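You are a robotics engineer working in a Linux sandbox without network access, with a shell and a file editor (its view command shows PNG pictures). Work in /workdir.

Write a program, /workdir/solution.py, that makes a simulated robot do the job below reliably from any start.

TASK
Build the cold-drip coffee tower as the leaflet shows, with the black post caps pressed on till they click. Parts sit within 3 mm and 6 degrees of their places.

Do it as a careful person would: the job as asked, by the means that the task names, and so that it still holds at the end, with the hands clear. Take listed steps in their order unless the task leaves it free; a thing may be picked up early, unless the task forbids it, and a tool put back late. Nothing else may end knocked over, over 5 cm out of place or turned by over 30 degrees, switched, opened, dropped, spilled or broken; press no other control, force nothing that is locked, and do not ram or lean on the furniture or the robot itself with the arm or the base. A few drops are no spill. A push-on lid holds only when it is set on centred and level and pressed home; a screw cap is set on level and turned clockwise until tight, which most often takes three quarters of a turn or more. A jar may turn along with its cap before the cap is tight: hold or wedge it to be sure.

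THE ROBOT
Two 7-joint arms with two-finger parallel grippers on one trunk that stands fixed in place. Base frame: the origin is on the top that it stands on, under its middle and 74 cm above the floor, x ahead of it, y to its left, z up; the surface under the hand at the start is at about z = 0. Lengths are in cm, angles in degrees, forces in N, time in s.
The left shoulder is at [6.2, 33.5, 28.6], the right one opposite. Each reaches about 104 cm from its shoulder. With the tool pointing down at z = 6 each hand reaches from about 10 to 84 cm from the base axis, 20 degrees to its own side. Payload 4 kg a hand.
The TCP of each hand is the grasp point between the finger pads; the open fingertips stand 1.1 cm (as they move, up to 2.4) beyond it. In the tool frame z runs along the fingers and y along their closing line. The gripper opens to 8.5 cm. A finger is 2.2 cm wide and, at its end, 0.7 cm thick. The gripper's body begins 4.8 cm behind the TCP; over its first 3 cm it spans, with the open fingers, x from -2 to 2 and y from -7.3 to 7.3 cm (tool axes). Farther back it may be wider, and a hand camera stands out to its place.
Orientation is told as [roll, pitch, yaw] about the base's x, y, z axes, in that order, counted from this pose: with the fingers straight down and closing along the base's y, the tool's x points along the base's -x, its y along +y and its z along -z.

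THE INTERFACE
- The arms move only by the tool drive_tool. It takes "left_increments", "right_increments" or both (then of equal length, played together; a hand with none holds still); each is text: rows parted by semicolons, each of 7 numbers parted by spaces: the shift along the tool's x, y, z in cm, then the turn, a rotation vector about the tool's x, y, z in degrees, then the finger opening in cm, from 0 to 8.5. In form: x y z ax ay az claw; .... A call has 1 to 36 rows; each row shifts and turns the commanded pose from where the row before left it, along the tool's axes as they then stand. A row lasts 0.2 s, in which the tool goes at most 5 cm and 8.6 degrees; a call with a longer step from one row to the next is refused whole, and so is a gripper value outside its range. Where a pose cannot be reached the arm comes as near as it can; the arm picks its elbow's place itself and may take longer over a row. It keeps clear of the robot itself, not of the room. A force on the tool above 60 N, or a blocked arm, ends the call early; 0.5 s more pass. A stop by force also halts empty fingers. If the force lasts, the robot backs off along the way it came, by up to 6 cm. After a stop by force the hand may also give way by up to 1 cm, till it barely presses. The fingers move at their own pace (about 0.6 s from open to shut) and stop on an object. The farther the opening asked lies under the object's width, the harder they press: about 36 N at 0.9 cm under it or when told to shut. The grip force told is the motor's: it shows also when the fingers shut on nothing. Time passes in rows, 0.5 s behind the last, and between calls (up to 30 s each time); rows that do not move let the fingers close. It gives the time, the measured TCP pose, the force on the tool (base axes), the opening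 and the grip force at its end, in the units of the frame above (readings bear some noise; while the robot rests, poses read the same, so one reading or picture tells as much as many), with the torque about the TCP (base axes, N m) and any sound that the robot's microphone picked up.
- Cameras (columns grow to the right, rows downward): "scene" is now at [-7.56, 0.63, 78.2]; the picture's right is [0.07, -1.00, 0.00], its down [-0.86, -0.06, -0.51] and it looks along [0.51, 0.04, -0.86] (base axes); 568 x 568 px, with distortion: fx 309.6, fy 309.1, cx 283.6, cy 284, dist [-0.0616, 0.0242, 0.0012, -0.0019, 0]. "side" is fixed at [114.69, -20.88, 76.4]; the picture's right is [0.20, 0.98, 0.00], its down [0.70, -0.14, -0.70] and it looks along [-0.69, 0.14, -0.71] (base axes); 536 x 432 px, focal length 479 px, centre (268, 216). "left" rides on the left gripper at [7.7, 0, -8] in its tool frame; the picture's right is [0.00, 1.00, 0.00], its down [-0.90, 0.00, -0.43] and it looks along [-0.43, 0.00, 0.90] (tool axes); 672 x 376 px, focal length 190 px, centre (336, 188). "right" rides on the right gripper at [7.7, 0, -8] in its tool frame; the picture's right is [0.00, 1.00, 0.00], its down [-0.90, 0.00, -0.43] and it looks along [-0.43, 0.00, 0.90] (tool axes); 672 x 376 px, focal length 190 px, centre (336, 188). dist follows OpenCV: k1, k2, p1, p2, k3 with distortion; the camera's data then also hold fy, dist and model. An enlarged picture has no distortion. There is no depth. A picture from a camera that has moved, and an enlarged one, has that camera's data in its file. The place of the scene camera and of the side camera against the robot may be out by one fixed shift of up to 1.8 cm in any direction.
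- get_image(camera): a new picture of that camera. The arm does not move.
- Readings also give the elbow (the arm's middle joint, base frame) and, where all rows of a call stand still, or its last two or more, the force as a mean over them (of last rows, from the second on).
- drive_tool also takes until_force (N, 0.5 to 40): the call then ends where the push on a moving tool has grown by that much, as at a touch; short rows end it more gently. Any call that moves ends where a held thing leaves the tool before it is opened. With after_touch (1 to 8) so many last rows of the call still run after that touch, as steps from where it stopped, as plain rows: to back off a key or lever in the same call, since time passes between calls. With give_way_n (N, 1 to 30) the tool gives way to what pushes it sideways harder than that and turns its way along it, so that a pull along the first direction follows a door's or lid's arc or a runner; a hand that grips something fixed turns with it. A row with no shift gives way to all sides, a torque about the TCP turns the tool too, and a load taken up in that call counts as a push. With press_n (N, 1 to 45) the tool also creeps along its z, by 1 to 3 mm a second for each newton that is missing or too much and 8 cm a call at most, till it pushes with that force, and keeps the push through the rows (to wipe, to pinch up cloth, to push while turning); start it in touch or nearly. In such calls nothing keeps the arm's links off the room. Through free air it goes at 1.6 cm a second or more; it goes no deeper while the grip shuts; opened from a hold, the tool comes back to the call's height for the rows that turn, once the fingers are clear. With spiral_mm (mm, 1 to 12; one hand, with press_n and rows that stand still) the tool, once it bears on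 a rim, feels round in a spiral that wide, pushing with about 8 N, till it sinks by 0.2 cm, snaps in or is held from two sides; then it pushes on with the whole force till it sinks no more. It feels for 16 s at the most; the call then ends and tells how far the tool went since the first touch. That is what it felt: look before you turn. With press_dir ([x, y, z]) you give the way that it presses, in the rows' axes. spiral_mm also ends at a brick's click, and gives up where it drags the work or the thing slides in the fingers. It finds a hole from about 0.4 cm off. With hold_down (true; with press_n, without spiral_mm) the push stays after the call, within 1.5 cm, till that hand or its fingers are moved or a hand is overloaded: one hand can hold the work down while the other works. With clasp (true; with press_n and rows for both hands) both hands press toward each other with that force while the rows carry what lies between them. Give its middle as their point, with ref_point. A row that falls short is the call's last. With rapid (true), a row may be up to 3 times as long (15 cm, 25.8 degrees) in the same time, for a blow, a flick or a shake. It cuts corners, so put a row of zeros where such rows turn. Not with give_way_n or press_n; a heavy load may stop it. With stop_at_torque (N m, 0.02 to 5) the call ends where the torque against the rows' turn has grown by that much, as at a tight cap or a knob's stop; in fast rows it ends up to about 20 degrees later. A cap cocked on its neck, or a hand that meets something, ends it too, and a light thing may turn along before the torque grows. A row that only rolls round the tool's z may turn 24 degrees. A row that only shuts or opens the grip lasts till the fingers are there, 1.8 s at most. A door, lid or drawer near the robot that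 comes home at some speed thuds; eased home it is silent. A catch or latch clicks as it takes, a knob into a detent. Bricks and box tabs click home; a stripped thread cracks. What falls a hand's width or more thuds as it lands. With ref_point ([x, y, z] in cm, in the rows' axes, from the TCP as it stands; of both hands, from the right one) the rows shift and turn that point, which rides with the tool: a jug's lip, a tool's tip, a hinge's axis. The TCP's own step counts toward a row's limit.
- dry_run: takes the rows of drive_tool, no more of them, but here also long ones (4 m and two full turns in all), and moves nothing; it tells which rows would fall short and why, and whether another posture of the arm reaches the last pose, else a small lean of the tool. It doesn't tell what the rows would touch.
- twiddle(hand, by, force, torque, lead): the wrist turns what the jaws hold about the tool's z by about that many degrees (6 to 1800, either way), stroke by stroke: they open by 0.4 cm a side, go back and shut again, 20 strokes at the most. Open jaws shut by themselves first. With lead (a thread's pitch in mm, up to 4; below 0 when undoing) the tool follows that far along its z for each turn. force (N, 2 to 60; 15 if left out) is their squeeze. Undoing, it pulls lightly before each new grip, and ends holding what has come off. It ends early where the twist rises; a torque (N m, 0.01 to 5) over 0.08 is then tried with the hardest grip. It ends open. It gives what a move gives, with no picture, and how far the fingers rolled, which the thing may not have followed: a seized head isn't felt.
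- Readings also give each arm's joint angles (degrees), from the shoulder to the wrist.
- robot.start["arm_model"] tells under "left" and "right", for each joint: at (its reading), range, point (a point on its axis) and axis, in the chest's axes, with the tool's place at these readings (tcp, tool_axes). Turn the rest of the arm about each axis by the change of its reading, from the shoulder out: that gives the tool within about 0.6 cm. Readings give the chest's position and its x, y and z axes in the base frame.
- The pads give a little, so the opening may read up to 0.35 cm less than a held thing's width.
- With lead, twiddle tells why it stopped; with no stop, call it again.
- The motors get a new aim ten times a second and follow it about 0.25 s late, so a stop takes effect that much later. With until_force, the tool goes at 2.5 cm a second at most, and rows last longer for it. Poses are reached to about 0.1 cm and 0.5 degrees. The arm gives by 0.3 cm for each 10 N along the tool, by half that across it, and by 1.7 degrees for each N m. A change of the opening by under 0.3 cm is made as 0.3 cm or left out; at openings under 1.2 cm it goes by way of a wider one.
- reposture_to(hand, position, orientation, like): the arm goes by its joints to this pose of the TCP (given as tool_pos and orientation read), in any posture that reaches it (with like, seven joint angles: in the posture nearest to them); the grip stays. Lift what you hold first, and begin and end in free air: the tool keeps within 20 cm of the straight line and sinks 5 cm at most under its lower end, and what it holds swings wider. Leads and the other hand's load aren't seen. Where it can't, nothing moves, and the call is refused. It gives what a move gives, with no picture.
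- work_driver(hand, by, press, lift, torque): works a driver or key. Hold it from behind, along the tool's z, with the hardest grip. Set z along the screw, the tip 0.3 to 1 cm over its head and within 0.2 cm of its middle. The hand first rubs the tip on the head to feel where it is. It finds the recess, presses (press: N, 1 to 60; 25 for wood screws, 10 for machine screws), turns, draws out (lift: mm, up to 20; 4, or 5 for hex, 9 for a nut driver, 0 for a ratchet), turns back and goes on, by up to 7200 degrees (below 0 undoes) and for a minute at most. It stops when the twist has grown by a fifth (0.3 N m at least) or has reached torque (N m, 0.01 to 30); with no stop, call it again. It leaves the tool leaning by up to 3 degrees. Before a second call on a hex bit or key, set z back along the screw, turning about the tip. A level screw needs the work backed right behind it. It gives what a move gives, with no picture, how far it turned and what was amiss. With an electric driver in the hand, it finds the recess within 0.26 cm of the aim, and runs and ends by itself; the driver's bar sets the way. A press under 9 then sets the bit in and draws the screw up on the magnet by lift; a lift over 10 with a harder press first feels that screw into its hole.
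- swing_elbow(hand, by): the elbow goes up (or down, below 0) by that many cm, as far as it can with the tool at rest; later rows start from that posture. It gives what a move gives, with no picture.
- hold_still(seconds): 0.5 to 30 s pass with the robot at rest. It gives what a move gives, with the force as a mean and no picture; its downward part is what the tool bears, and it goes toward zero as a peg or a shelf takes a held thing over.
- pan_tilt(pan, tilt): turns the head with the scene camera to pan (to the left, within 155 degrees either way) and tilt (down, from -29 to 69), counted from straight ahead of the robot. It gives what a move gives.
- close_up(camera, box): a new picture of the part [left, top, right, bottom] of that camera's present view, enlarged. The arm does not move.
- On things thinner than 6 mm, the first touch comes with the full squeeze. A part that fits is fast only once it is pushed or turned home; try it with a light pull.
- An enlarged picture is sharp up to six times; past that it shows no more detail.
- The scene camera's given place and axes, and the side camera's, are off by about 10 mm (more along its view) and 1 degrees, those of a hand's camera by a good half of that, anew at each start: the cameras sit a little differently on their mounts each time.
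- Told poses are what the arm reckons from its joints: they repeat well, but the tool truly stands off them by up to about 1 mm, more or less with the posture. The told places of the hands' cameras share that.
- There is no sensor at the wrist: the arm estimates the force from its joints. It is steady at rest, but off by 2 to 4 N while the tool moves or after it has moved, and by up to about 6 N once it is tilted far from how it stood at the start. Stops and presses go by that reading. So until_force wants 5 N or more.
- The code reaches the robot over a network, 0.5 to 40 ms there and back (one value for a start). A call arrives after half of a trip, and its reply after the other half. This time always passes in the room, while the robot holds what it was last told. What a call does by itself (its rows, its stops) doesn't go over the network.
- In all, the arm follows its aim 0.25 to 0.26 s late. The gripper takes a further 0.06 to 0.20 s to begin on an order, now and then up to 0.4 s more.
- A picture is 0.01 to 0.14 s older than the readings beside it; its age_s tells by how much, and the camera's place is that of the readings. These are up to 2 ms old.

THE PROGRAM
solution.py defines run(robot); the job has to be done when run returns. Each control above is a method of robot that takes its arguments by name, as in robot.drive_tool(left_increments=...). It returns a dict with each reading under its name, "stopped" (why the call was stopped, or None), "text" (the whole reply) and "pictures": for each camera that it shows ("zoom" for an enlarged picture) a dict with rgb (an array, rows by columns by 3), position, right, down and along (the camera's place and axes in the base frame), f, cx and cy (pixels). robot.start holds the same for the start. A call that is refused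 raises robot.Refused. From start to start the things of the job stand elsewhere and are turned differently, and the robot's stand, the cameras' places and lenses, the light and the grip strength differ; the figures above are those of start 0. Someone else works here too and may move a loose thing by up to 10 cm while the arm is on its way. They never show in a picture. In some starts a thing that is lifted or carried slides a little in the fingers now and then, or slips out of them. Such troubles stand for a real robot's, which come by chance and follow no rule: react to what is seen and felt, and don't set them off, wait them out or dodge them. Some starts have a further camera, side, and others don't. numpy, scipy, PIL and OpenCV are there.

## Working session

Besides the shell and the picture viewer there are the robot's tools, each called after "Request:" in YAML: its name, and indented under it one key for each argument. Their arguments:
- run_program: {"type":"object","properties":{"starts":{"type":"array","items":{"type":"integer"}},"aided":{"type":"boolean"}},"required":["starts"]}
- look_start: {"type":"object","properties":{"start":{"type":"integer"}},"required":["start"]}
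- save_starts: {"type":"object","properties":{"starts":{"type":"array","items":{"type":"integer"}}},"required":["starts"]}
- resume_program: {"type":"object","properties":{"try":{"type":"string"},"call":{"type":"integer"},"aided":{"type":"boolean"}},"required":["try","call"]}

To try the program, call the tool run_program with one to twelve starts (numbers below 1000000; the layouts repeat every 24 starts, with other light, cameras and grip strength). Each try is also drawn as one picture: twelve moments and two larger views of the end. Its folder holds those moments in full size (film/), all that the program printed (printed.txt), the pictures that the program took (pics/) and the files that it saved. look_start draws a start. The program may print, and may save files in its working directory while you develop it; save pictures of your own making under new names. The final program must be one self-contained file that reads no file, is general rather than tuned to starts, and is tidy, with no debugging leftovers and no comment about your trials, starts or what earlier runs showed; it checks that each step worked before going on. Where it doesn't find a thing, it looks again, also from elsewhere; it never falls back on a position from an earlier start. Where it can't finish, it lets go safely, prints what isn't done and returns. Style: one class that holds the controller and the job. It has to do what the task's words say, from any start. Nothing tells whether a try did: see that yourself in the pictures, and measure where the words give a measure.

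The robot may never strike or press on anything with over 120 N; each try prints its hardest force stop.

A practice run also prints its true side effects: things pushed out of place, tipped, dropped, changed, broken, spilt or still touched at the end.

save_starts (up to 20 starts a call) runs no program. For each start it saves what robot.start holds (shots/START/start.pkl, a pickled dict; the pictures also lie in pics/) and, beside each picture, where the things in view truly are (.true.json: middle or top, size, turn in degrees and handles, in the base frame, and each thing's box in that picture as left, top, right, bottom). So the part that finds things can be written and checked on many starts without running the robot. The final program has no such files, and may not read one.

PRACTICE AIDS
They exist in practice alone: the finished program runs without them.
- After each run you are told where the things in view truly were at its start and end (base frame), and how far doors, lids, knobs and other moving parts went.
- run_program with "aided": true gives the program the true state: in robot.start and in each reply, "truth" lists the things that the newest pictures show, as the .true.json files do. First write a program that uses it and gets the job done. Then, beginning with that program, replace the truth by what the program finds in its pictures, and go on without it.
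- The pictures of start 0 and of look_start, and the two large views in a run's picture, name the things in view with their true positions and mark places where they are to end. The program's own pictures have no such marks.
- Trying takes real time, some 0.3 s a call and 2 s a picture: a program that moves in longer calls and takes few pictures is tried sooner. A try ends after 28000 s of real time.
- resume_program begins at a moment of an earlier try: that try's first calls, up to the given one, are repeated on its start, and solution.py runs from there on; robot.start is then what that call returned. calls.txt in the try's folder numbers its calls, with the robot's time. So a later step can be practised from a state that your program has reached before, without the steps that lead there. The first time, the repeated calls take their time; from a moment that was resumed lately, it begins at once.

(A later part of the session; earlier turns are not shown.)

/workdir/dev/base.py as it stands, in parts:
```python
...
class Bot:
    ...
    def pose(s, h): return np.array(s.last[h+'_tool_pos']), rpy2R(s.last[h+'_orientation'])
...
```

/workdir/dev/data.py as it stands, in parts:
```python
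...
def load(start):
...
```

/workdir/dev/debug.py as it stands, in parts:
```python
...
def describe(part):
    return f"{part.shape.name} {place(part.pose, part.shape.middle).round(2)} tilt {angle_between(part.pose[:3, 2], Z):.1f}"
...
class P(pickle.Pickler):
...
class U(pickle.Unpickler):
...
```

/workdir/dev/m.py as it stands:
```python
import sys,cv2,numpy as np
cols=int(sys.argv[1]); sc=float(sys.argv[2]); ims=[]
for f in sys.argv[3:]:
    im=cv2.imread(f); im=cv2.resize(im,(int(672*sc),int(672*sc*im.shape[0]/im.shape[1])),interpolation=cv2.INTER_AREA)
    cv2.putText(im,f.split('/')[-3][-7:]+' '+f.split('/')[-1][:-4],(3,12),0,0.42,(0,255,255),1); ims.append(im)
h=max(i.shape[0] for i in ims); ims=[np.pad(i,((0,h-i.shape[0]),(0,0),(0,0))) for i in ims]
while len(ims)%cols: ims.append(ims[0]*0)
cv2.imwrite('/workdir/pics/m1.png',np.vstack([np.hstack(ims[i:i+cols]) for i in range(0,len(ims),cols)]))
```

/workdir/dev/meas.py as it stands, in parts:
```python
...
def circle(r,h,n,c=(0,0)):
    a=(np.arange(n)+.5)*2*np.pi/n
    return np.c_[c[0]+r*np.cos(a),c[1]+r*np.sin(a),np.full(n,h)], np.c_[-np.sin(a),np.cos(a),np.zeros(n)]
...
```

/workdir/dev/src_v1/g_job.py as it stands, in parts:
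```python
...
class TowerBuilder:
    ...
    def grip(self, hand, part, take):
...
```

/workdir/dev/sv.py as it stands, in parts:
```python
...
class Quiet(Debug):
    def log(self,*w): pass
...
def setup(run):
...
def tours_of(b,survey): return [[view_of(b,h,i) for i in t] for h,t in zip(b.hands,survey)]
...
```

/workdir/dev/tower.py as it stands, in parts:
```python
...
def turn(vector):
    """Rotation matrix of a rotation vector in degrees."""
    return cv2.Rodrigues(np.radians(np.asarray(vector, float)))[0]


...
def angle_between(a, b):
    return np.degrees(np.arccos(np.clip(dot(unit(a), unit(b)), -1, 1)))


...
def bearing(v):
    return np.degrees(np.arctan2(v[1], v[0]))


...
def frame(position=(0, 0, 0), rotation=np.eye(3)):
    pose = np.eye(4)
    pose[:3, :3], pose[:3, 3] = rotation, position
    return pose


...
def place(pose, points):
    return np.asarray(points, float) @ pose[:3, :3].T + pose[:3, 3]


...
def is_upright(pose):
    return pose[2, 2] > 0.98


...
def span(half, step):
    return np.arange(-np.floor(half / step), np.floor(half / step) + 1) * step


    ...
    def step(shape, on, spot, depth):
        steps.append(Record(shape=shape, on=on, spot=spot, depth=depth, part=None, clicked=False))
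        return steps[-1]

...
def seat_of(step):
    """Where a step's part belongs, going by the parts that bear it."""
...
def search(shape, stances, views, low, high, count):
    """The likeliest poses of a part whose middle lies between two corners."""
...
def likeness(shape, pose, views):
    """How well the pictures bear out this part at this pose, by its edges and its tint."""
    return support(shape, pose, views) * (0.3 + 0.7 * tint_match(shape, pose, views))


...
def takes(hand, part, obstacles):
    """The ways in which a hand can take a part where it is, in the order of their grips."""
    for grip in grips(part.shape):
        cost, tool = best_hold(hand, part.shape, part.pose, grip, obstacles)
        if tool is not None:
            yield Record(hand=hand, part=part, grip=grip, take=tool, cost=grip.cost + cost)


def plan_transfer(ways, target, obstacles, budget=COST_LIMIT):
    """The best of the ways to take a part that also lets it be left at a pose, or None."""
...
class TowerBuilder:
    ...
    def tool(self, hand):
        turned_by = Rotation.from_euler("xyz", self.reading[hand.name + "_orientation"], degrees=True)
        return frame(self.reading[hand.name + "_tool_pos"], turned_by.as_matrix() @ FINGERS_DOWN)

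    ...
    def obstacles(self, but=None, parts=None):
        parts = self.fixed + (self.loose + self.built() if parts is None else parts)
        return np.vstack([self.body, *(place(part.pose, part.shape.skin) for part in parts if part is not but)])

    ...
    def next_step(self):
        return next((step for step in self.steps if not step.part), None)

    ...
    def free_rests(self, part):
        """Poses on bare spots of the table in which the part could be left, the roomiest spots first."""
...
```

Request:
run_program:
  starts: [1,4,7,10,12,14,18]
  aided: true

```text
start 1: the program ran to its end; ended at 849 s after 730 calls; force stops 0; side effects: none; picture: runs/022_start1/film.png
truly, at the start (base frame, cm): coffee tower base middle [45.6, -7.8, 1.3], turned 105.0 degrees; walnut post middle [44.5, -46.0, 7.8], turned 90.0 degrees; brass post middle [38.0, -43.3, 6.6], turned 90.0 degrees; walnut post middle [44.5, -40.5, 7.8], turned 90.0 degrees; brass post middle [38.0, -37.8, 6.6], turned 90.0 degrees; walnut post middle [44.5, -35.0, 7.8], turned 90.0 degrees; brass post middle [38.0, -32.3, 6.6], turned 90.0 degrees; walnut shelf middle [56.8, -40.9, 2.5], turned 90.0 degrees; maple shelf middle [54.2, -30.5, 2.5], turned 150.0 degrees; coffee carafe middle [52.8, 18.8, 5.2], turned 111.0 degrees; brewing cup middle [47.5, 27.7, 5.0], turned 95.0 degrees; steel filter middle [35.5, 17.0, 4.8], turned 175.0 degrees; brass dripper middle [54.1, 28.5, 3.2], turned -173.0 degrees; water funnel middle [64.4, 36.1, 5.6], turned 118.0 degrees; funnel lid middle [65.1, 4.1, 1.6], turned 140.0 degrees; post cap middle [45.0, -29.0, 2.3], turned 0.0 degrees
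truly, at the end (base frame, cm): coffee tower base middle [45.6, -7.8, 1.3], turned 105.0 degrees; walnut post middle [39.3, -9.4, 7.5], turned -164.0 degrees; brass post middle [38.0, -43.3, 6.6], turned 90.0 degrees; walnut post middle [50.2, -12.4, 7.5], turned 166.0 degrees; brass post middle [38.0, -37.8, 6.6], turned 90.0 degrees; walnut post middle [48.5, -21.0, 1.9], turned 164.0 degrees; brass post middle [38.0, -32.3, 6.6], turned 90.0 degrees; walnut shelf middle [56.9, -40.9, 2.5], turned 90.0 degrees; maple shelf middle [54.6, -30.8, 2.5], turned 146.0 degrees; coffee carafe middle [45.6, -7.8, 6.2], turned 80.0 degrees; brewing cup middle [47.5, 27.7, 5.0], turned 95.0 degrees; steel filter middle [35.5, 17.0, 4.8], turned 175.0 degrees; brass dripper middle [54.1, 28.5, 3.2], turned -173.0 degrees; water funnel middle [64.4, 36.1, 5.6], turned 118.0 degrees; funnel lid middle [65.1, 4.1, 1.6], turned 140.0 degrees; post cap middle [45.0, -29.0, 2.3], turned 0.0 degrees
Setback at the walnut post: practice drop
Setback at the walnut post: no walnut post is in sight and reach
Setback at the walnut post: no walnut post is in sight and reach
Setback at the walnut post: no walnut post is in sight and reach
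Setback at the walnut post: no walnut post is in sight and reach
Setback at the walnut post: no walnut post is in sight and reach
Setback at the walnut post: no walnut post is in sight and reach
Setback at the walnut post: no walnut post is in sight and reach
Setback at the walnut post: no walnut post is in sight and reach
Setback at the walnut post: no walnut post is in sight and reach
Not built in: walnut post, walnut shelf, brewing cup, steel filter, brass post, brass post, brass post, maple shelf, post cap, post cap, post cap, brass dripper, water funnel, funnel lid
built 3 real 4141 s

start 4: the program ran to its end; ended at 1605 s after 1388 calls; force stops 0; side effects: none; picture: runs/022_start4/film.png
truly, at the start (base frame, cm): coffee tower base middle [45.9, -8.0, 1.3], turned 114.0 degrees; walnut post middle [44.5, -46.0, 7.8], turned 90.0 degrees; brass post middle [38.0, -43.3, 6.6], turned 90.0 degrees; walnut post middle [44.5, -40.5, 7.8], turned 90.0 degrees; brass post middle [38.0, -37.8, 6.6], turned 90.0 degrees; walnut post middle [44.5, -35.0, 7.8], turned 90.0 degrees; brass post middle [38.0, -32.3, 6.6], turned 90.0 degrees; walnut shelf middle [56.8, -40.9, 2.5], turned 90.0 degrees; maple shelf middle [54.2, -30.5, 2.5], turned 150.0 degrees; coffee carafe middle [54.7, 16.5, 5.2], turned -88.0 degrees; brewing cup middle [47.0, 27.3, 5.0], turned 86.0 degrees; steel filter middle [39.4, 18.7, 4.8], turned 88.0 degrees; brass dripper middle [58.4, 26.0, 3.5], turned 86.0 degrees; water funnel middle [50.6, 37.0, 5.6], turned -101.0 degrees; funnel lid middle [66.4, 34.8, 2.5], turned -67.0 degrees; post cap middle [45.0, -29.0, 2.3], turned 0.0 degrees
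truly, at the end (base frame, cm): coffee tower base middle [45.9, -8.0, 1.3], turned 114.0 degrees; walnut post middle [46.6, -1.4, 7.5], turned -104.0 degrees; brass post middle [46.5, -1.4, 18.7], turned -180.0 degrees; walnut post middle [39.9, -10.7, 7.5], turned -180.0 degrees; brass post middle [39.9, -10.7, 18.7], turned -177.0 degrees; walnut post middle [51.2, -11.9, 7.5], turned 127.0 degrees; brass post middle [51.2, -11.9, 18.7], turned 120.0 degrees; walnut shelf middle [44.4, -8.7, 12.2], turned 114.0 degrees; maple shelf middle [47.2, -9.0, 23.2], turned -126.0 degrees; coffee carafe middle [45.9, -8.1, 6.2], turned -118.0 degrees; brewing cup middle [45.9, -8.0, 14.9], turned -11.0 degrees; steel filter middle [45.9, -8.1, 16.7], turned 123.0 degrees; brass dripper middle [58.4, 26.0, 3.5], turned 86.0 degrees; water funnel middle [50.6, 37.0, 5.6], turned -101.0 degrees; funnel lid middle [66.4, 34.8, 2.5], turned -67.0 degrees; post cap middle [46.5, -1.4, 24.8], turned 17.0 degrees
Setback at the walnut post: practice drop
Setback at the brewing cup: practice drop
Setback at the steel filter: practice drop
Setback at the post cap: practice drop
Setback at the post cap: no post cap is in sight and reach
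Setback at the post cap: no post cap is in sight and reach
Setback at the post cap: no post cap is in sight and reach
Setback at the post cap: no post cap is in sight and reach
Setback at the post cap: no post cap is in sight and reach
Setback at the post cap: the post cap has gone from its place
Setback at the post cap: no post cap is in sight and reach
Setback at the post cap: no post cap is in sight and reach
Setback at the post cap: the fingers find no room at the post cap
Setback at the post cap: the post cap has gone from its place
Not built in: post cap, brass dripper, water funnel, funnel lid
built 13 real 4914 s

start 7: the program ran to its end; ended at 1027 s after 783 calls; force stops 0; side effects: none; picture: runs/022_start7/film.png
truly, at the start (base frame, cm): coffee tower base middle [39.7, -0.9, 1.3], turned 93.0 degrees; walnut post middle [39.5, -41.0, 7.8], turned 90.0 degrees; brass post middle [33.0, -38.3, 6.6], turned 90.0 degrees; walnut post middle [39.5, -35.5, 7.8], turned 90.0 degrees; brass post middle [33.0, -32.8, 6.6], turned 90.0 degrees; walnut post middle [39.5, -30.0, 7.8], turned 90.0 degrees; brass post middle [33.0, -27.3, 6.6], turned 90.0 degrees; walnut shelf middle [51.8, -35.9, 2.5], turned 90.0 degrees; maple shelf middle [49.2, -25.5, 2.5], turned 150.0 degrees; coffee carafe middle [36.0, 19.4, 5.2], turned -31.0 degrees; brewing cup middle [44.1, 29.7, 5.0], turned 88.0 degrees; steel filter middle [52.5, 23.4, 4.8], turned 69.0 degrees; brass dripper middle [37.6, 29.9, 3.2], turned 91.0 degrees; water funnel middle [46.2, 49.0, 4.4], turned 10.0 degrees; funnel lid middle [57.7, 11.8, 1.6], turned 47.0 degrees; post cap middle [40.0, -24.0, 2.3], turned 0.0 degrees
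truly, at the end (base frame, cm): coffee tower base middle [39.7, -0.9, 1.3], turned 93.0 degrees; walnut post middle [33.1, -1.4, 7.5], turned -144.0 degrees; brass post middle [33.1, -1.3, 18.7], turned -165.0 degrees; walnut post middle [43.4, -6.4, 7.5], turned 180.0 degrees; brass post middle [43.4, -6.4, 18.7], turned 135.0 degrees; walnut post middle [42.7, 4.9, 7.5], turned 116.0 degrees; brass post middle [42.7, 4.9, 18.7], turned 75.0 degrees; walnut shelf middle [38.1, -1.1, 12.2], turned 94.0 degrees; maple shelf middle [38.1, -1.0, 23.2], turned 93.0 degrees; coffee carafe middle [39.7, -0.9, 6.2], turned -61.0 degrees; brewing cup middle [39.7, -0.9, 14.9], turned 44.0 degrees; steel filter middle [39.7, -0.9, 16.7], turned 25.0 degrees; brass dripper middle [39.8, -1.0, 23.3], turned 17.0 degrees; water funnel middle [39.8, -1.0, 28.4], turned -50.0 degrees; funnel lid middle [39.8, -0.9, 33.6], turned 23.0 degrees; post cap middle [43.4, -6.4, 24.8], turned -19.0 degrees
Setback at the maple shelf: stopped in row 6 (right hand): the held thing left the tool; the commanded pose is now the measured one
Setback at the post cap: practice drop
The tower is built.
built 17 real 2110 s

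start 10: the program ran to its end; ended at 1305 s after 1115 calls; force stops 0; side effects: none; picture: runs/022_start10/film.png
truly, at the start (base frame, cm): coffee tower base middle [43.1, -2.1, 1.3], turned 113.0 degrees; walnut post middle [44.5, -41.0, 7.8], turned 90.0 degrees; brass post middle [38.0, -38.3, 6.6], turned 90.0 degrees; walnut post middle [44.5, -35.5, 7.8], turned 90.0 degrees; brass post middle [38.0, -32.8, 6.6], turned 90.0 degrees; walnut post middle [44.5, -30.0, 7.8], turned 90.0 degrees; brass post middle [38.0, -27.3, 6.6], turned 90.0 degrees; walnut shelf middle [56.8, -35.9, 2.5], turned 90.0 degrees; maple shelf middle [54.2, -25.5, 2.5], turned 150.0 degrees; coffee carafe middle [46.6, 23.1, 5.2], turned -173.0 degrees; brewing cup middle [46.0, 32.7, 5.0], turned 86.0 degrees; steel filter middle [54.9, 18.7, 4.8], turned -33.0 degrees; brass dripper middle [37.5, 21.8, 3.2], turned 121.0 degrees; water funnel middle [36.2, 37.4, 5.6], turned 135.0 degrees; funnel lid middle [60.9, 48.4, 1.6], turned 117.0 degrees; post cap middle [45.0, -24.0, 2.3], turned 0.0 degrees
truly, at the end (base frame, cm): coffee tower base middle [43.1, -2.1, 1.3], turned 113.0 degrees; walnut post middle [37.1, -4.7, 7.5], turned -154.0 degrees; brass post middle [44.0, 4.5, 18.7], turned -166.0 degrees; walnut post middle [48.4, -6.1, 7.5], turned 163.0 degrees; brass post middle [37.1, -4.7, 18.7], turned 136.0 degrees; walnut post middle [44.0, 4.4, 7.5], turned 133.0 degrees; brass post middle [48.5, -6.2, 18.7], turned 176.0 degrees; walnut shelf middle [41.6, -2.8, 12.2], turned 113.0 degrees; maple shelf middle [44.6, -3.1, 23.2], turned -127.0 degrees; coffee carafe middle [43.1, -2.2, 6.2], turned 159.0 degrees; brewing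 cup middle [43.2, -2.2, 14.9], turned 41.0 degrees; steel filter middle [43.3, -2.3, 16.7], turned -49.0 degrees; brass dripper middle [43.2, -2.2, 23.3], turned 106.0 degrees; water funnel middle [43.2, -2.3, 28.4], turned 76.0 degrees; funnel lid middle [43.2, -2.2, 33.6], turned 65.0 degrees; post cap middle [44.0, 4.5, 24.8], turned 31.0 degrees
Setback at the carafe: the carafe is not in the fingers
Setback at the brass post: practice drop
Setback at the brass post: the brass post does not sit in its place
Setback at the post cap: practice drop
Setback at the water funnel: practice drop
Setback at the funnel lid: practice drop
The tower is built.
built 17 real 3891 s

start 12: the program ran to its end; ended at 854 s after 688 calls; force stops 0; side effects: none; picture: runs/022_start12/film.png
truly, at the start (base frame, cm): coffee tower base middle [46.2, 4.1, 1.3], turned 89.0 degrees; walnut post middle [43.8, -36.8, 7.8], turned 88.0 degrees; brass post middle [37.4, -33.9, 6.6], turned 88.0 degrees; walnut post middle [44.1, -31.4, 7.8], turned 88.0 degrees; brass post middle [37.7, -28.4, 6.6], turned 88.0 degrees; walnut post middle [44.3, -25.9, 7.8], turned 88.0 degrees; brass post middle [37.9, -22.9, 6.6], turned 88.0 degrees; walnut shelf middle [56.4, -32.3, 2.5], turned 88.0 degrees; maple shelf middle [54.2, -21.8, 2.5], turned 148.0 degrees; coffee carafe middle [53.1, 25.6, 5.2], turned -83.0 degrees; brewing cup middle [47.0, 35.5, 5.0], turned 90.0 degrees; steel filter middle [55.0, 18.1, 3.6], turned 2.0 degrees; brass dripper middle [53.9, 34.4, 3.2], turned -51.0 degrees; water funnel middle [47.5, 52.6, 4.4], turned -79.0 degrees; funnel lid middle [63.7, 51.6, 1.6], turned 171.0 degrees; post cap middle [45.1, -19.9, 2.3],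 turned -2.0 degrees
truly, at the end (base frame, cm): coffee tower base middle [46.2, 4.1, 1.3], turned 89.0 degrees; walnut post middle [39.6, 4.2, 7.5], turned -152.0 degrees; brass post middle [49.4, -1.7, 18.7], turned 118.0 degrees; walnut post middle [49.6, 9.7, 7.5], turned 132.0 degrees; brass post middle [39.6, 4.3, 18.7], turned 72.0 degrees; walnut post middle [49.4, -1.7, 7.5], turned 87.0 degrees; brass post middle [49.7, 9.7, 18.7], turned 72.0 degrees; walnut shelf middle [44.6, 4.1, 12.2], turned 89.0 degrees; maple shelf middle [47.0, 2.7, 23.2], turned -151.0 degrees; coffee carafe middle [46.2, 4.1, 6.2], turned -98.0 degrees; brewing cup middle [46.2, 4.1, 14.9], turned 58.0 degrees; steel filter middle [46.2, 4.1, 16.7], turned -14.0 degrees; brass dripper middle [46.2, 4.2, 23.3], turned -79.0 degrees; water funnel middle [46.3, 4.2, 28.4], turned -140.0 degrees; funnel lid middle [46.3, 4.1, 33.6], turned 121.0 degrees; post cap middle [39.6, 4.3, 24.8], turned -2.0 degrees
Setback at the brewing cup: practice drop
The tower is built.
built 17 real 1746 s

start 14: the program ran to its end; ended at 1195 s after 995 calls; force stops 0; side effects: none; picture: runs/022_start14/film.png
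truly, at the start (base frame, cm): coffee tower base middle [42.3, -1.1, 1.3], turned 101.0 degrees; walnut post middle [45.0, -45.9, 7.8], turned 95.0 degrees; brass post middle [38.3, -43.7, 6.6], turned 95.0 degrees; walnut post middle [44.6, -40.4, 7.8], turned 95.0 degrees; brass post middle [37.9, -38.2, 6.6], turned 95.0 degrees; walnut post middle [44.2, -34.9, 7.8], turned 95.0 degrees; brass post middle [37.5, -32.7, 6.6], turned 95.0 degrees; walnut shelf middle [56.9, -39.8, 2.5], turned 95.0 degrees; maple shelf middle [53.5, -29.7, 2.5], turned 155.0 degrees; coffee carafe middle [38.6, 15.1, 5.2], turned 7.0 degrees; brewing cup middle [47.4, 27.8, 5.0], turned 86.0 degrees; steel filter middle [58.5, 20.0, 4.8], turned 5.0 degrees; brass dripper middle [58.8, 26.4, 3.5], turned 86.0 degrees; water funnel middle [59.0, 35.8, 5.6], turned -75.0 degrees; funnel lid middle [60.7, 11.1, 2.2], turned 81.0 degrees; post cap middle [44.2, -28.9, 2.3], turned 5.0 degrees
truly, at the end (base frame, cm): coffee tower base middle [42.3, -1.1, 1.3], turned 101.0 degrees; walnut post middle [35.8, -2.2, 7.5], turned -160.0 degrees; brass post middle [44.5, 5.2, 18.7], turned -161.0 degrees; walnut post middle [46.6, -6.1, 7.5], turned 154.0 degrees; brass post middle [35.9, -2.2, 18.7], turned -161.0 degrees; walnut post middle [44.4, 5.2, 7.5], turned 140.0 degrees; brass post middle [46.6, -6.1, 18.7], turned 140.0 degrees; walnut shelf middle [40.6, -1.4, 12.2], turned 101.0 degrees; maple shelf middle [40.7, -1.3, 23.2], turned 101.0 degrees; coffee carafe middle [42.2, -0.9, 6.2], turned -6.0 degrees; brewing cup middle [42.4, -1.1, 14.9], turned -73.0 degrees; steel filter middle [42.4, -1.2, 16.7], turned -11.0 degrees; brass dripper middle [42.3, -1.0, 23.3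], turned 117.0 degrees; water funnel middle [42.4, -1.0, 28.4], turned -120.0 degrees; funnel lid middle [42.3, -1.1, 33.6], turned 54.0 degrees; post cap middle [44.5, 5.2, 24.8], turned 11.0 degrees
Setback at the walnut shelf: practice drop
Setback at the brewing cup: practice drop
Setback at the maple shelf: practice drop
Setback at the post cap: practice drop
Setback at the funnel lid: practice drop
The tower is built.
built 17 real 3298 s

start 18: the program ran to its end; ended at 824 s after 727 calls; force stops 0; side effects: none; picture: runs/022_start18/film.png
truly, at the start (base frame, cm): coffee tower base middle [43.1, -1.4, 1.3], turned 80.0 degrees; walnut post middle [45.6, -46.0, 7.8], turned 97.0 degrees; brass post middle [38.8, -44.2, 6.6], turned 97.0 degrees; walnut post middle [44.9, -40.6, 7.8], turned 97.0 degrees; brass post middle [38.1, -38.7, 6.6], turned 97.0 degrees; walnut post middle [44.1, -35.1, 7.8], turned 97.0 degrees; brass post middle [37.3, -33.3, 6.6], turned 97.0 degrees; walnut shelf middle [57.1, -39.4, 2.5], turned 97.0 degrees; maple shelf middle [53.2, -29.4, 2.5], turned 157.0 degrees; coffee carafe middle [37.0, 18.1, 5.2], turned -44.0 degrees; brewing cup middle [46.9, 28.0, 5.0], turned 96.0 degrees; steel filter middle [59.2, 8.7, 3.6], turned -13.0 degrees; brass dripper middle [56.1, 24.9, 3.2], turned 173.0 degrees; water funnel middle [43.2, 38.1, 5.6], turned 106.0 degrees; funnel lid middle [66.9, 23.9, 2.3], turned -9.0 degrees; post cap middle [43.9, -29.1, 2.3], turned 7.0 degrees
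truly, at the end (base frame, cm): coffee tower base middle [43.1, -1.4, 1.3], turned 80.0 degrees; walnut post middle [36.6, -0.3, 7.5], turned -179.0 degrees; brass post middle [38.8, -44.2, 6.6], turned 97.0 degrees; walnut post middle [45.4, -7.6, 7.5], turned -158.0 degrees; brass post middle [38.1, -38.7, 6.6], turned 97.0 degrees; walnut post middle [31.9, -17.7, 1.0], turned -27.0 degrees; brass post middle [37.3, -33.3, 6.6], turned 97.0 degrees; walnut shelf middle [57.1, -39.4, 2.5], turned 97.0 degrees; maple shelf middle [53.2, -29.4, 2.5], turned 157.0 degrees; coffee carafe middle [43.1, -1.4, 6.2], turned -60.0 degrees; brewing cup middle [46.9, 28.0, 5.0], turned 96.0 degrees; steel filter middle [59.2, 8.7, 3.6], turned -13.0 degrees; brass dripper middle [56.1, 24.9, 3.2], turned 173.0 degrees; water funnel middle [43.2, 38.1, 5.6], turned 106.0 degrees; funnel lid middle [66.9, 23.9, 2.3], turned -9.0 degrees; post cap middle [43.9, -29.1, 2.3], turned 7.0 degrees
Setback at the walnut post: practice drop
Setback at the walnut post: no walnut post is in sight and reach
Setback at the walnut post: no walnut post is in sight and reach
Setback at the walnut post: no walnut post is in sight and reach
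Setback at the walnut post: no walnut post is in sight and reach
Setback at the walnut post: no walnut post is in sight and reach
Setback at the walnut post: no walnut post is in sight and reach
Setback at the walnut post: no walnut post is in sight and reach
Setback at the walnut post: no walnut post is in sight and reach
Setback at the walnut post: no walnut post is in sight and reach
Not built in: walnut post, walnut shelf, brewing cup, steel filter, brass post, brass post, brass post, maple shelf, post cap, post cap, post cap, brass dripper, water funnel, funnel lid
built 3 real 4343 s
```

```bash
cd /workdir; for s in 1 4 7 10 12 14 18; do echo "== $s"; grep "DROP\|   S \|shift to\|SETBACK\|met at\|set down\|lacking" runs/022_start$s/log.txt | grep -v "funnel lid.*tilt 2[0-9]\|practice drop" | cut -c1-135 | awk '{k=substr($0,1,22)} c[k]++<3' | head -24; done
```

```text
== 1
DROP walnut post [ 46. -17.  25.] width 0.0
   S  maple shelf [ 55.65 -29.54   2.56] tilt 0.4 score 0.82 merit 0.82 rival 0.18
   S  post cap [ 44.68 -23.81   2.21] tilt 1.7 score 0.53 merit 0.53 rival 0.29
   S  walnut post [ 48.61 -21.13   1.99] tilt 102.5 score 0.45 merit 0.40 rival 0.23
SETBACK no walnut post is in sight and reach 291.5
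   S  maple shelf [ 55.62 -29.55   2.57] tilt 0.3 score 0.76 merit 0.76 rival 0.17
   S  post cap [ 44.66 -23.84   2.27] tilt 1.8 score 0.62 merit 0.62 rival 0.38
   S  walnut post [ 48.58 -21.17   2.04] tilt 102.7 score 0.45 merit 0.40 rival 0.24
SETBACK no walnut post is in sight and reach 353.2
   S  maple shelf [ 55.65 -29.53   2.6 ] tilt 0.4 score 0.80 merit 0.80 rival 0.17
   S  post cap [ 44.7  -23.8    2.29] tilt 1.8 score 0.56 merit 0.56 rival 0.30
   S  walnut post [ 48.62 -21.13   2.08] tilt 102.5 score 0.49 merit 0.44 rival 0.27
SETBACK no walnut post is in sight and reach 422.5
   S  post cap [ 44.67 -23.85   2.21] tilt 1.7 score 0.52 merit 0.52 rival 0.39
lacking walnut post
   S  post cap [ 44.66 -23.86   2.23] tilt 2.7 score 0.62 merit 0.62 rival 0.47
   S  post cap [ 44.71 -23.84   2.26] tilt 1.4 score 0.54 merit 0.54 rival 0.33
lacking walnut post
   S  post cap [ 44.67 -23.84   2.26] tilt 1.1 score 0.58 merit 0.58 rival 0.48
   S  post cap [ 44.7  -23.84   2.2 ] tilt 1.6 score 0.56 merit 0.56 rival 0.45
== 4
DROP walnut post [ 45. -21.  27.] width 0.0
lacking walnut post
   S  post cap [ 35.88 -27.53   2.2 ] tilt 2.3 score 0.63 merit 0.63 rival 0.35
   S  post cap [ 47.16 -19.51   0.85] tilt 87.5 score 0.46 merit 0.42 rival 0.35
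   S  walnut post [ 36.87 -23.84   2.16] tilt 90.1 score 0.41 merit 0.37 rival 0.23
DROP brewing cup [42. -5. 27.] width 0.0
   S  post cap [ 35.86 -27.53   2.22] tilt 1.9 score 0.70 merit 0.70 rival 0.26
   S  post cap [ 47.16 -19.5    0.82] tilt 87.8 score 0.63 merit 0.57 rival 0.26
   S  brewing cup [41.07  2.91  3.88] tilt 0.4 score 0.53 merit 0.53 rival 0.24
DROP steel filter [54.  1. 30.] width 0.0
   S  post cap [ 35.86 -27.52   2.23] tilt 1.5 score 0.73 merit 0.73 rival 0.45
   S  post cap [ 47.17 -19.49   0.86] tilt 87.8 score 0.65 merit 0.58 rival 0.45
   S  steel filter [66.92  1.9   1.47] tilt 103.8 score 0.43 merit 0.39 rival 0.24
shift to steel filter [44.   20.    4.82] tilt 0.0
   set down steel filter [44.02 20.    5.24] tilt 0.1 [2.0, 3.1, 0.3]
DROP post cap [ 39. -19.  30.] width 0.0
   S  post cap [ 37.74 -24.12   2.22] tilt 1.2 score 0.69 merit 0.69 rival 0.40
   S  post cap [ 47.16 -19.49   0.86] tilt 87.9 score 0.66 merit 0.59 rival 0.40
SETBACK no post cap is in sight and reach 1036.3
   S  post cap [ 47.17 -19.5    0.85] tilt 88.2 score 0.66 merit 0.59 rival 0.38
SETBACK no post cap is in sight and reach 1069.9
   S  post cap [ 47.17 -19.48   0.85] tilt 89.9 score 0.64 merit 0.58 rival 0.44
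SETBACK no post cap is in sight and reach 1125.6
   S  post cap [ 47.18 -19.49   0.82] tilt 89.0 score 0.64 merit 0.57 rival 0.34
== 7
SETBACK stopped in row 6 (right hand): the held thing left the tool; the commanded pose is now the measured one 535.1
   S  maple shelf [ 48.35 -23.79   2.48] tilt 8.6 score 0.74 merit 0.74 rival 0.15
DROP post cap [ 48. -17.  30.] width 0.0
   S  post cap [ 37.36 -23.87   2.23] tilt 1.7 score 0.68 merit 0.68 rival 0.42
   S  post cap [ 40.78 -27.02   2.02] tilt 93.5 score 0.57 merit 0.51 rival 0.42
shift to post cap [48.  22.   2.1] tilt 90.0
   set down post cap [48.04 22.03  2.  ] tilt 89.9 [-1.9, 2.2, -0.5]
== 10
DROP carafe [47. 23. 12.] width 0.0
SETBACK the carafe is not in the fingers 137.3
DROP walnut post [ 45. -41.  14.] width 1.95
DROP brass post [ 39. -25.  33.] width 0.0
lacking brass post
   S BAD brass post [ 40.41 -30.92   2.25] tilt 90.2 score 0.38 merit 0.34 rival 0.27 [([38.0, -38.3, 6.6], 0), ([38.0, -32.8, 6.6], 0)
SETBACK the brass post does not sit in its place 720.3
   S  brass post [53.85 17.01  1.05] tilt 89.9 score 0.53 merit 0.48 rival 0.28
   met at [-0.03  0.03 -1.03] [0.5, 0.2, -0.2]
DROP post cap [ 42. -19.  21.] width 0.0
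DROP water funnel [36. 37. 38.] width 0.0
DROP funnel lid [61. 48. 30.] width 0.0
   S  funnel lid [61.79 50.23  1.7 ] tilt 0.2 score 0.65 merit 0.65 rival 0.21
== 12
DROP brewing cup [47. 36. 25.] width 0.0
== 14
   S  funnel lid [60.67 11.16  2.22] tilt 17.0 score 0.67 merit 0.61 rival 0.23
DROP walnut shelf [40. -7. 19.] width 0.0
   S  walnut shelf [40.6  -9.56  2.74] tilt 4.9 score 0.73 merit 0.73 rival 0.16
   S  funnel lid [60.7  11.19  2.18] tilt 17.0 score 0.66 merit 0.59 rival 0.21
DROP brewing cup [39.  2. 27.] width 0.0
lacking brewing cup
   S  funnel lid [60.68 11.14  2.22] tilt 17.0 score 0.65 merit 0.58 rival 0.20
   S  brewing cup [38.68 17.78  4.04] tilt 89.7 score 0.41 merit 0.36 rival 0.23
DROP maple shelf [ 48. -14.  31.] width 0.0
   S  maple shelf [ 50.58 -18.56   1.78] tilt 15.9 score 0.78 merit 0.70 rival 0.15
   S  funnel lid [60.68 11.18  2.15] tilt 17.0 score 0.66 merit 0.59 rival 0.20
DROP post cap [38. 10. 33.] width 0.0
   S  post cap [42.98  0.82 24.8 ] tilt 2.5 score 0.51 merit 0.51 rival 0.42
DROP funnel lid [61. 10. 27.] width 0.0
   S  funnel lid [59.9   5.21  1.64] tilt 0.5 score 0.60 merit 0.60 rival 0.22
== 18
DROP walnut post [40.  1. 28.] width 0.0
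lacking walnut post
   S  post cap [ 38.97 -31.99   2.25] tilt 1.7 score 0.57 merit 0.57 rival 0.26
   S  walnut post [ 31.92 -17.71   1.04] tilt 89.8 score 0.37 merit 0.33 rival 0.25
SETBACK no walnut post is in sight and reach 293.9
   S  post cap [ 39.01 -31.99   2.25] tilt 1.9 score 0.50 merit 0.50 rival 0.34
   S  walnut post [ 31.93 -17.72   1.08] tilt 89.8 score 0.46 merit 0.42 rival 0.22
SETBACK no walnut post is in sight and reach 353.3
lacking walnut post
   S  post cap [ 38.97 -31.98   2.24] tilt 2.1 score 0.53 merit 0.53 rival 0.32
   S  walnut post [ 31.91 -17.71   1.03] tilt 89.7 score 0.40 merit 0.36 rival 0.23
SETBACK no walnut post is in sight and reach 418.8
lacking walnut post
   S  post cap [ 38.98 -31.98   2.25] tilt 1.6 score 0.53 merit 0.53 rival 0.49
   S  post cap [ 39.02 -31.99   2.26] tilt 4.5 score 0.54 merit 0.54 rival 0.37
   S  post cap [ 38.99 -31.96   2.26] tilt 4.0 score 0.56 merit 0.56 rival 0.35
   S  post cap [ 38.93 -31.94   2.19] tilt 3.8 score 0.48 merit 0.48 rival 0.38
   S  post cap [ 38.99 -32.     2.25] tilt 1.6 score 0.59 merit 0.59 rival 0.33
   S  post cap [ 39.01 -31.99   2.35] tilt 1.8 score 0.57 merit 0.57 rival 0.38
```

```bash
cd /workdir/dev; cat > st.py <<'E'
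from sv import *
def state(run,call=None,after=None):
    if after:
        L=open(f'/workdir/runs/{run}/log.txt').read().split('\n'); i=next(k for k,l in enumerate(L) if after in l)
        call=int(next(l for l in L[i::-1] if l.startswith('@call')).split()[1])
    b=Quiet.__new__(Quiet); vars(b).update(U(open(f'/workdir/runs/{run}/state/{call}.pkl','rb')).load()); b.call=call
    return b
def top_view(b,extra=(),size=900):
    im=np.full((size,size,3),255,'u1'); P=lambda p:(int(size/2-p[1]*7.5),int(size-60-p[0]*9*7.5/9))
    for s,r in zip(*b.spots):
        if r>=3: cv2.circle(im,P(s),2+int(r>=5)+2*int(r>=7),(0,200,0),-1)
    o=b.obstacles()
    for p in o[np.argsort(o[:,2])]: cv2.circle(im,P(p),1,(int(min(p[2]*9,255)),0,int(max(200-p[2]*9,0))),-1)
    for pts,col in extra:
        for p in pts: cv2.circle(im,P(p),1,col,-1)
    return im[200:]
E
cat > g6.py <<'E'
from st import *
ims=[]
for run,msg in [('022_start1','no walnut post is'),('022_start18','no walnut post is'),('022_start4','no post cap is')]:
    b=state(run,after=msg); step=b.next_step(); part=[p for p in b.loose if p.shape is step.shape][0]
    print(run,b.call,describe(part),'axis bearing',round(bearing(part.pose[:3,2])),'seat',seat_of(step)[:3,3].round(1),dict(b.shifts))
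    obs=b.obstacles(but=part); rests=list(b.free_rests(part))
    for h in b.hands:
        W=list(takes(h,part,obs))
        print(' ',h.name,len(W),sorted({round(angle_between(w.grip.tool[:3,2],-Z)) for w in W}),'to seat',plan_transfer(W,seat_of(step),obs) is not None,'rests',len(rests),sum(plan_transfer(W,r,obs) is not None for r in rests))
    ims.append(top_view(b,[(place(part.pose,part.shape.skin),(0,160,255))]))
cv2.imwrite('/workdir/pics/m1.png',cv2.resize(np.hstack(ims),None,fx=.55,fy=.55,interpolation=cv2.INTER_AREA))
E
python3 g6.py
```

```text
022_start1 250 walnut post [ 48.61 -21.13   1.99] tilt 102.5 axis bearing 57 seat [47.5 -1.5  1. ] {}
  left 78 [90, 105, 120, 135] to seat False rests 0 0
  right 76 [60, 75, 90, 105, 120, 135, 150] to seat False rests 0 0
022_start18 247 walnut post [ 31.92 -17.71   1.04] tilt 89.8 axis bearing -117 seat [47.3  3.7  1. ] {}
  left 48 [60, 75, 90, 105, 120, 135] to seat False rests 0 0
  right 33 [90, 105] to seat False rests 0 0
022_start4 828 post cap [ 47.16 -19.49   0.86] tilt 87.9 axis bearing 174 seat [ 51.1 -11.9  23.8] {'steel filter': 1}
  left 0 [] to seat False rests 54 0
  right 0 [] to seat False rests 54 0
```

View /workdir/pics/m1.png

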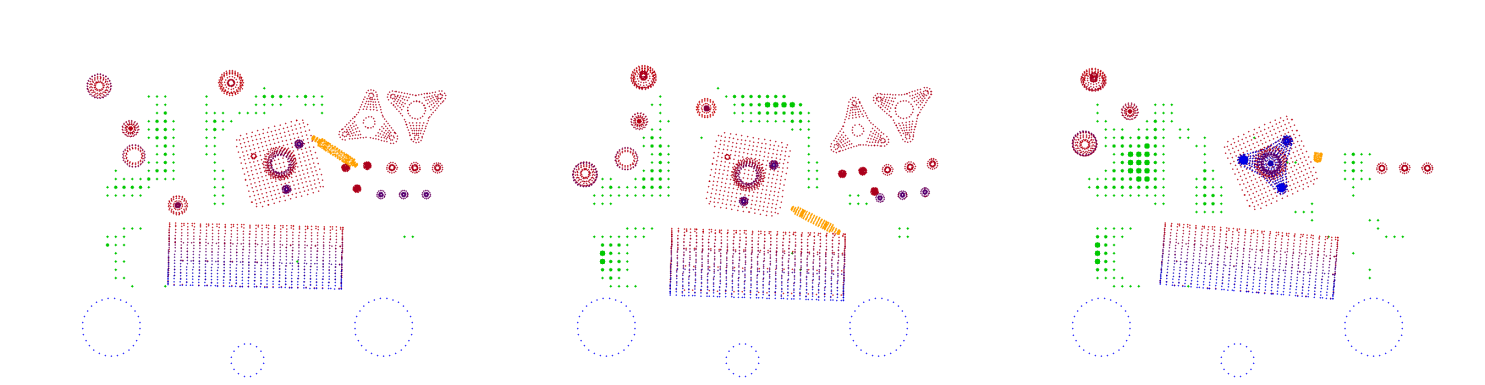

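```bash
cd /workdir; grep -A42 "DROP brass post" runs/022_start10/log.txt | grep -v "settle\|^stock\|^base\|confirm" | cut -c1-140; grep -B12 -A22 "met at" runs/022_start10/log.txt | grep -v "settle\|^stock\|^base\|confirm" | cut -c1-140 | tail -24
```

```text
DROP brass post [ 39. -25.  33.] width 0.0
SETBACK practice drop 496.6
@call 395 troubled True real 1335
lacking brass post
   S BAD brass post [ 40.41 -30.92   2.25] tilt 90.2 score 0.38 merit 0.34 rival 0.27 [([38.0, -38.3, 6.6], 0), ([38.0, -32.8, 6.6], 0), ([4
@call 458 troubled False real 1778
brass post, right hand, t 526.4 [-9.5, 11.0, 8.8, 80.7, -1.7, 88.4, 1.7]
   relocate 0.78 tint 0.72 [0.03 0.06 0.09]
   brass post [ 38.02 -38.23   6.61] tilt 0.6 cost 0.1 grip 0.0 pitch 0 lean 1
   grip 2.0 23.3 [0.9, -0.5, 0.2] [-0.06 -0.03  0.01]
   held 0.68 w 2.0 foot [ 0.05  0.04 -0.01] turn [-0.4 -0.   0. ]
   bearer walnut shelf [43.16 -2.03 12.26] tilt 0.5 0.54 moved [-0.01  0.1   0.01]
   held 0.68 w 2.0 foot [ 0.07 -0.03  0.  ] turn [ 0.1  0.1 -0. ]
   held 0.71 w 2.0 foot [ 0.03 -0.01 -0.01] turn [ 0.1 -0.1  0. ]
   touch at [-0.01  0.02  0.09] [0.8, -2.8, 1.3] lean 1
   relocate 0.81 tint 0.92 [ 0.02  0.05 -0.07]
   check [0.01 0.07 0.01] tilt 0.1
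   TRUE brass post | right [0.9 6.5] 18.7 0 own [0.88 6.61]
@call 489 troubled False real 1840
brass post, right hand, t 598.2 [29.6, 18.3, -18.9, 83.9, 6.1, 78.7, 2.1]
   relocate 0.74 tint 0.82 [ 0.05 -0.01  0.03]
   brass post [ 38.07 -32.74   6.56] tilt 0.1 cost 0.0 grip 0.0 pitch 0 lean 0
   grip 2.0 22.8 [1.1, 0.3, -0.7] [ 0.08 -0.03  0.1 ]
   held 0.65 w 2.0 foot [ 0.   -0.   -0.02] turn [-0.4 -0.1 -0. ]
   bearer walnut shelf [43.16 -2.02 12.26] tilt 0.9 0.48 moved [-0.01  0.    0.01]
   held 0.67 w 2.0 foot [ 0.02  0.01 -0.02] turn [-0.1 -0.1 -0. ]
   held 0.72 w 2.0 foot [ 0.02 -0.01 -0.02] turn [ 0.  -0.2  0. ]
   TRUE steel filter | left [ 0.2 -0.1] 16.7 0 own [ 5.3  -4.05]
SETBACK the brass post does not sit in its place 720.3
@call 573 troubled True real 2075
   S  brass post [53.85 17.01  1.05] tilt 89.9 score 0.53 merit 0.48 rival 0.28
@call 634 troubled False real 2313
brass post, left hand, t 748.9 [16.8, 12.6, 43.2, 81.8, -8.7, 88.8, 10.0]
   relocate 0.70 tint 0.85 [-0.11 -0.02 -0.09]
   brass post [53.74 17.01  0.95] tilt 89.9 cost 13.7 grip 7.1 pitch 60 lean 30
   met at [-0.03  0.03 -1.03] [0.5, 0.2, -0.2]
   grip 1.79 22.7 [0.4, 1.3, 1.6] [-0.06 -0.01 -1.16]
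   held 0.72 w 1.79 foot [-0.01  0.11 -0.11] turn [-0.3 -0.  -1.4]
   bearer walnut shelf [43.23 -2.13 12.27] tilt 0.4 0.45 moved [ 0.02  0.04 -0.04]
   held 0.70 w 1.79 foot [-0.04  0.    0.  ] turn [-0.   0.6 -0.1]
   held 0.72 w 1.79 foot [ 0.03  0.04 -0.01] turn [-0.  -0.2 -0. ]
   touch at [-0.02 -0.01  0.01] [1.0, 4.4, -2.6] lean 60
   relocate 0.75 tint 0.80 [ 0.07 -0.02 -0.06]
   check [ 0.05 -0.03 -0.04] tilt 0.1
   TRUE brass post | left [ 5.3 -4. ] 18.7 0 own [ 5.36 -4.  ]
@call 665 troubled False real 2376
maple shelf, right hand, t 823.6 [-2.5, 11.0, 17.7, 81.0, -3.4, 88.5, 3.5]
   relocate 0.85 tint 0.96 [ 0.07 -0.1   0.16]
   maple shelf [ 55.11 -24.08   2.64] tilt 0.4 cost 0.1 grip 0.0 pitch 0 lean 0
   grip 2.56 22.6 [0.8, -1.6, 1.0] [-0.02  0.02  0.09]
   held 0.81 w 2.56 foot [ 0.04 -0.09  0.04] turn [-0.   0.4 -0.1]
```

```bash
cd /workdir; grep -B34 "does not sit" runs/022_start10/log.txt | grep -v "^stock\|^base" | cut -c1-140; grep -n "DROP walnut post" -A12 runs/022_start10/log.txt | cut -c1-120
```

```text
   TRUE brass post | right [-6.1 -2.6] 18.7 0 own [-6.1  -2.51]
@call 522 troubled False real 1891
brass post, left hand, t 637.4 [4.4, 11.4, 26.3, 81.2, -5.0, 88.6, 5.6]
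   relocate 0.52 tint 0.86 [ 0.02  0.03 -0.03]
   brass post [ 40.37 -31.02   2.2 ] tilt 90.4 cost 13.3 grip 7.1 pitch 60 lean 30
      settle [-0.08 -0.02 -0.09] [0.1 0.  0.2]
   confirm 0.44 [ 0.   -0.06 -0.09]
   confirm 0.47 [ 0.02 -0.03 -0.07]
   grip 1.95 22.3 [0.7, 0.4, 2.4] [ 0.02 -0.05  0.03]
   held 0.53 w 1.95 foot [-0.03 -0.07  0.11] turn [-0.  -0.1  0. ]
   bearer walnut shelf [43.19 -2.21 12.29] tilt 0.2 0.52 moved [ 0.03 -0.18  0.03]
   held 0.51 w 1.95 foot [-0.05  0.14  0.  ] turn [-0.1 -0.3  0.5]
   held 0.55 w 1.95 foot [-0.05  0.02 -0.03] turn [-0.  -0.2  0.2]
      settle [ 0.01 -0.11  1.35] [-0.2 -0.8  0.9]
      settle [ 0.05 -0.06  0.05] [-0.  -0.   0.5]
      settle [ 0.03 -0.07  0.06] [-0.1  0.1 -0.1]
   touch at [-0.07  0.25  1.29] [0.6, 4.3, -3.1] lean 59
   held 0.35 w 1.92 foot [-0.03 -0.04 -0.01] turn [ 0.1 -0.2 -0.6]
   pressing [49.55 -4.63 21.79] [0.8, 5.5, 14.2]
   pressed to {} [-0.13  0.28  1.15] [0.7, 5.7, 8.1]
   held 0.45 w 1.92 foot [-0.58 -0.03  0.04] turn [ 0.  -4.5 -0.3]
   SPIRAL ['the left tool went since the first touch: [-0.08, -0.09, 0.02]']
   pressing [49.48 -4.72 21.79] [1.7, 4.5, 6.6]
   pressed to {'spiral_mm': 4} [-0.38 -0.    1.62] [1.2, 4.7, 4.2]
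   bearer walnut shelf [43.21 -2.17 12.31] tilt 0.2 0.48 moved [0.02 0.04 0.02]
   held 0.38 w 1.92 foot [-0.   -0.03  0.01] turn [ 0.1  0.  -0.3]
   held 0.43 w 1.92 foot [-0.01  0.02 -0.01] turn [-0.  -0.1  0.2]
   touch at [ 0.03 -0.03  1.64] [0.5, 3.5, -0.1] lean 55
   held 0.41 w 1.92 foot [-0.02  0.03 -0.  ] turn [-0.  -0.1  0. ]
   pressing [49.41 -4.91 18.74] [0.4, 3.3, -2.3]
   pressed to {} [ 0.05  0.01 -1.5 ] [0.6, 3.1, -2.3]
   relocate 0.17 tint 0.16 [ 0.18 -0.4   0.11]
   check [ 0.05  0.01 -1.5 ] tilt 0.2
   TRUE steel filter | left [ 0.2 -0.1] 16.7 0 own [ 5.3  -4.05]
SETBACK the brass post does not sit in its place 720.3
48:DROP walnut post [ 45. -41.  14.] width 1.95
49-   held 0.56 w 1.95 foot [0.02 0.02 2.47] turn [-0.1  0.3 -0. ]
50-   bearer base [43.17 -2.04  1.29] tilt 0.2 0.73 moved [-0.04  0.07 -0.04]
51-   held 0.71 w 1.95 foot [ 0.07 -0.05  0.06] turn [ 0.   0.2 -0. ]
52-   held 0.72 w 1.95 foot [-0.01  0.   -0.04] turn [-0. -0.  0.]
53-   touch at [-0.08 -0.01  0.  ] [0.0, -1.3, 1.7] lean 0
54-   relocate 0.77 tint 0.83 [0.08 0.03 0.04]
55-   check [0.01 0.03 0.04] tilt 0.1
56-   TRUE walnut post | right [-6.1 -2.6] 7.5 0 own [-6.08 -2.54]
57-@call 220 troubled False real 1054
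58-walnut post, right hand, t 274.8 [50.8, 8.8, 9.0, 117.1, -1.6, 53.9, -0.1]
59-   relocate 0.76 tint 0.82 [ 0.01 -0.06  0.02]
60-   walnut post [ 44.54 -35.47   7.78] tilt 0.1 cost 0.2 grip 0.0 pitch 0 lean 0
```

```bash
cd /workdir; ls runs/022_start10/dbg | grep brasspost | sed -n '24,48p' | tr '\n' ' '
```

```text
109_near_brasspost.jpg 110_near_brasspost.jpg 111_confirm_brasspost.jpg 112_confirm_brasspost.jpg 113_held_brasspost.jpg 116_held_brasspost.jpg 117_held_brasspost.jpg 118_held_brasspost.jpg 119_held_brasspost.jpg 122_held_brasspost.jpg 123_held_brasspost.jpg 124_held_brasspost.jpg 125_check_brasspost.jpg 126_check_brasspost.jpg 127_near_brasspost.jpg 128_near_brasspost.jpg 129_confirm_brasspost.jpg 130_confirm_brasspost.jpg 131_held_brasspost.jpg 134_held_brasspost.jpg 135_held_brasspost.jpg 136_check_brasspost.jpg 137_check_brasspost.jpg 143_seat_brasspost.jpg 144_seat_brasspost.jpg 
```

```bash
cd /workdir; python3 dev/m.py 2 0.8 runs/022_start10/dbg/{109,110,113,118}_*
```

```text
(no output)
```

View /workdir/pics/m1.png

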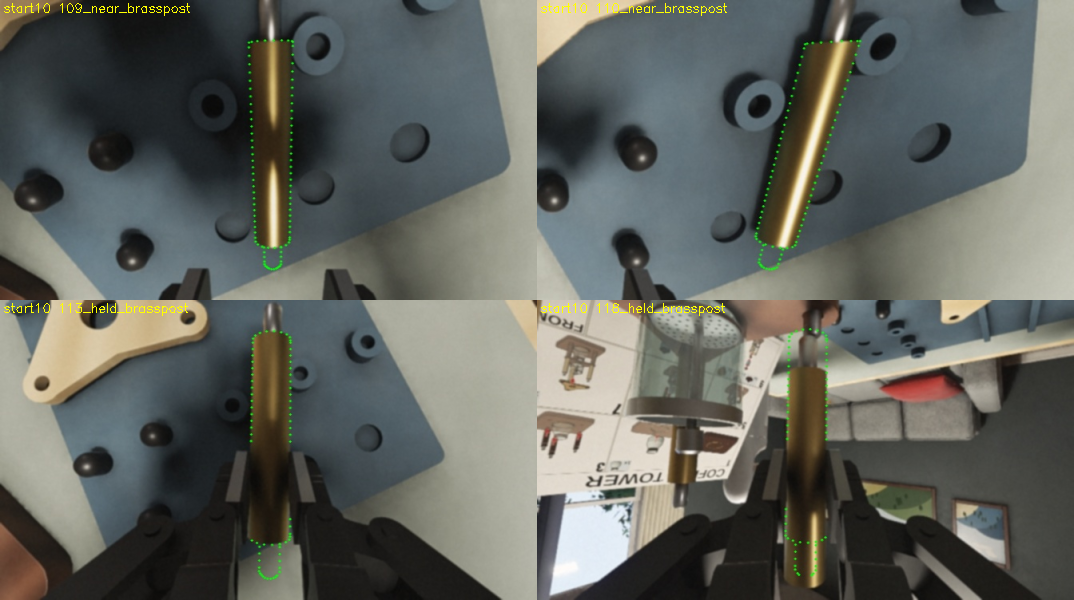

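```bash
cd /workdir/dev; cat > g7.py <<'E'
from st import *
b0,S=setup('022_start10'); b=state('022_start10',458); part=[p for p in b.loose if not is_upright(p.pose)][0]; shape=part.shape
print([[len(t) for t in s] for s in S]); views=tours_of(b0,S[2])[1]
fl=part.pose@frame(2*shape.middle,turn(X*180))
for sl in span(2.4,.6):
    q=fit(shape,fl@frame(Z*sl),views,(.3,.3,.3,3,3,3),.35); print(round(sl,1),describe(Record(shape=shape,pose=q)),f'{likeness(shape,q,views):.2f}')
m=place(part.pose,shape.middle)[:2]
for q in search(shape,fl[None],views,m-2.5,m+2.5,5): print(describe(Record(shape=shape,pose=q)))
print('own',likeness(shape,part.pose,views))
E
python3 g7.py
```

```text
[[4, 4], [4, 4], [4, 4], [4, 4], [4, 4], [4, 4], [4, 4]]
-2.4 brass post [ 38.45 -29.9    2.3 ] tilt 89.3 0.18
-1.8 brass post [ 39.06 -30.22   2.26] tilt 88.0 0.21
-1.2 brass post [ 39.38 -30.38   2.29] tilt 88.7 0.22
-0.6 brass post [ 39.94 -30.67   2.32] tilt 88.9 0.26
0.0 brass post [ 40.43 -30.92   2.31] tilt 88.9 0.28
0.6 brass post [ 40.91 -31.18   2.28] tilt 90.1 0.31
1.2 brass post [ 42.01 -31.76   2.23] tilt 89.9 0.49
1.8 brass post [ 42.01 -31.76   2.23] tilt 89.9 0.49
2.4 brass post [ 42.03 -31.77   2.24] tilt 89.9 0.49
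brass post [ 42.11 -31.67   2.25] tilt 89.8
own 0.461191128145918
```

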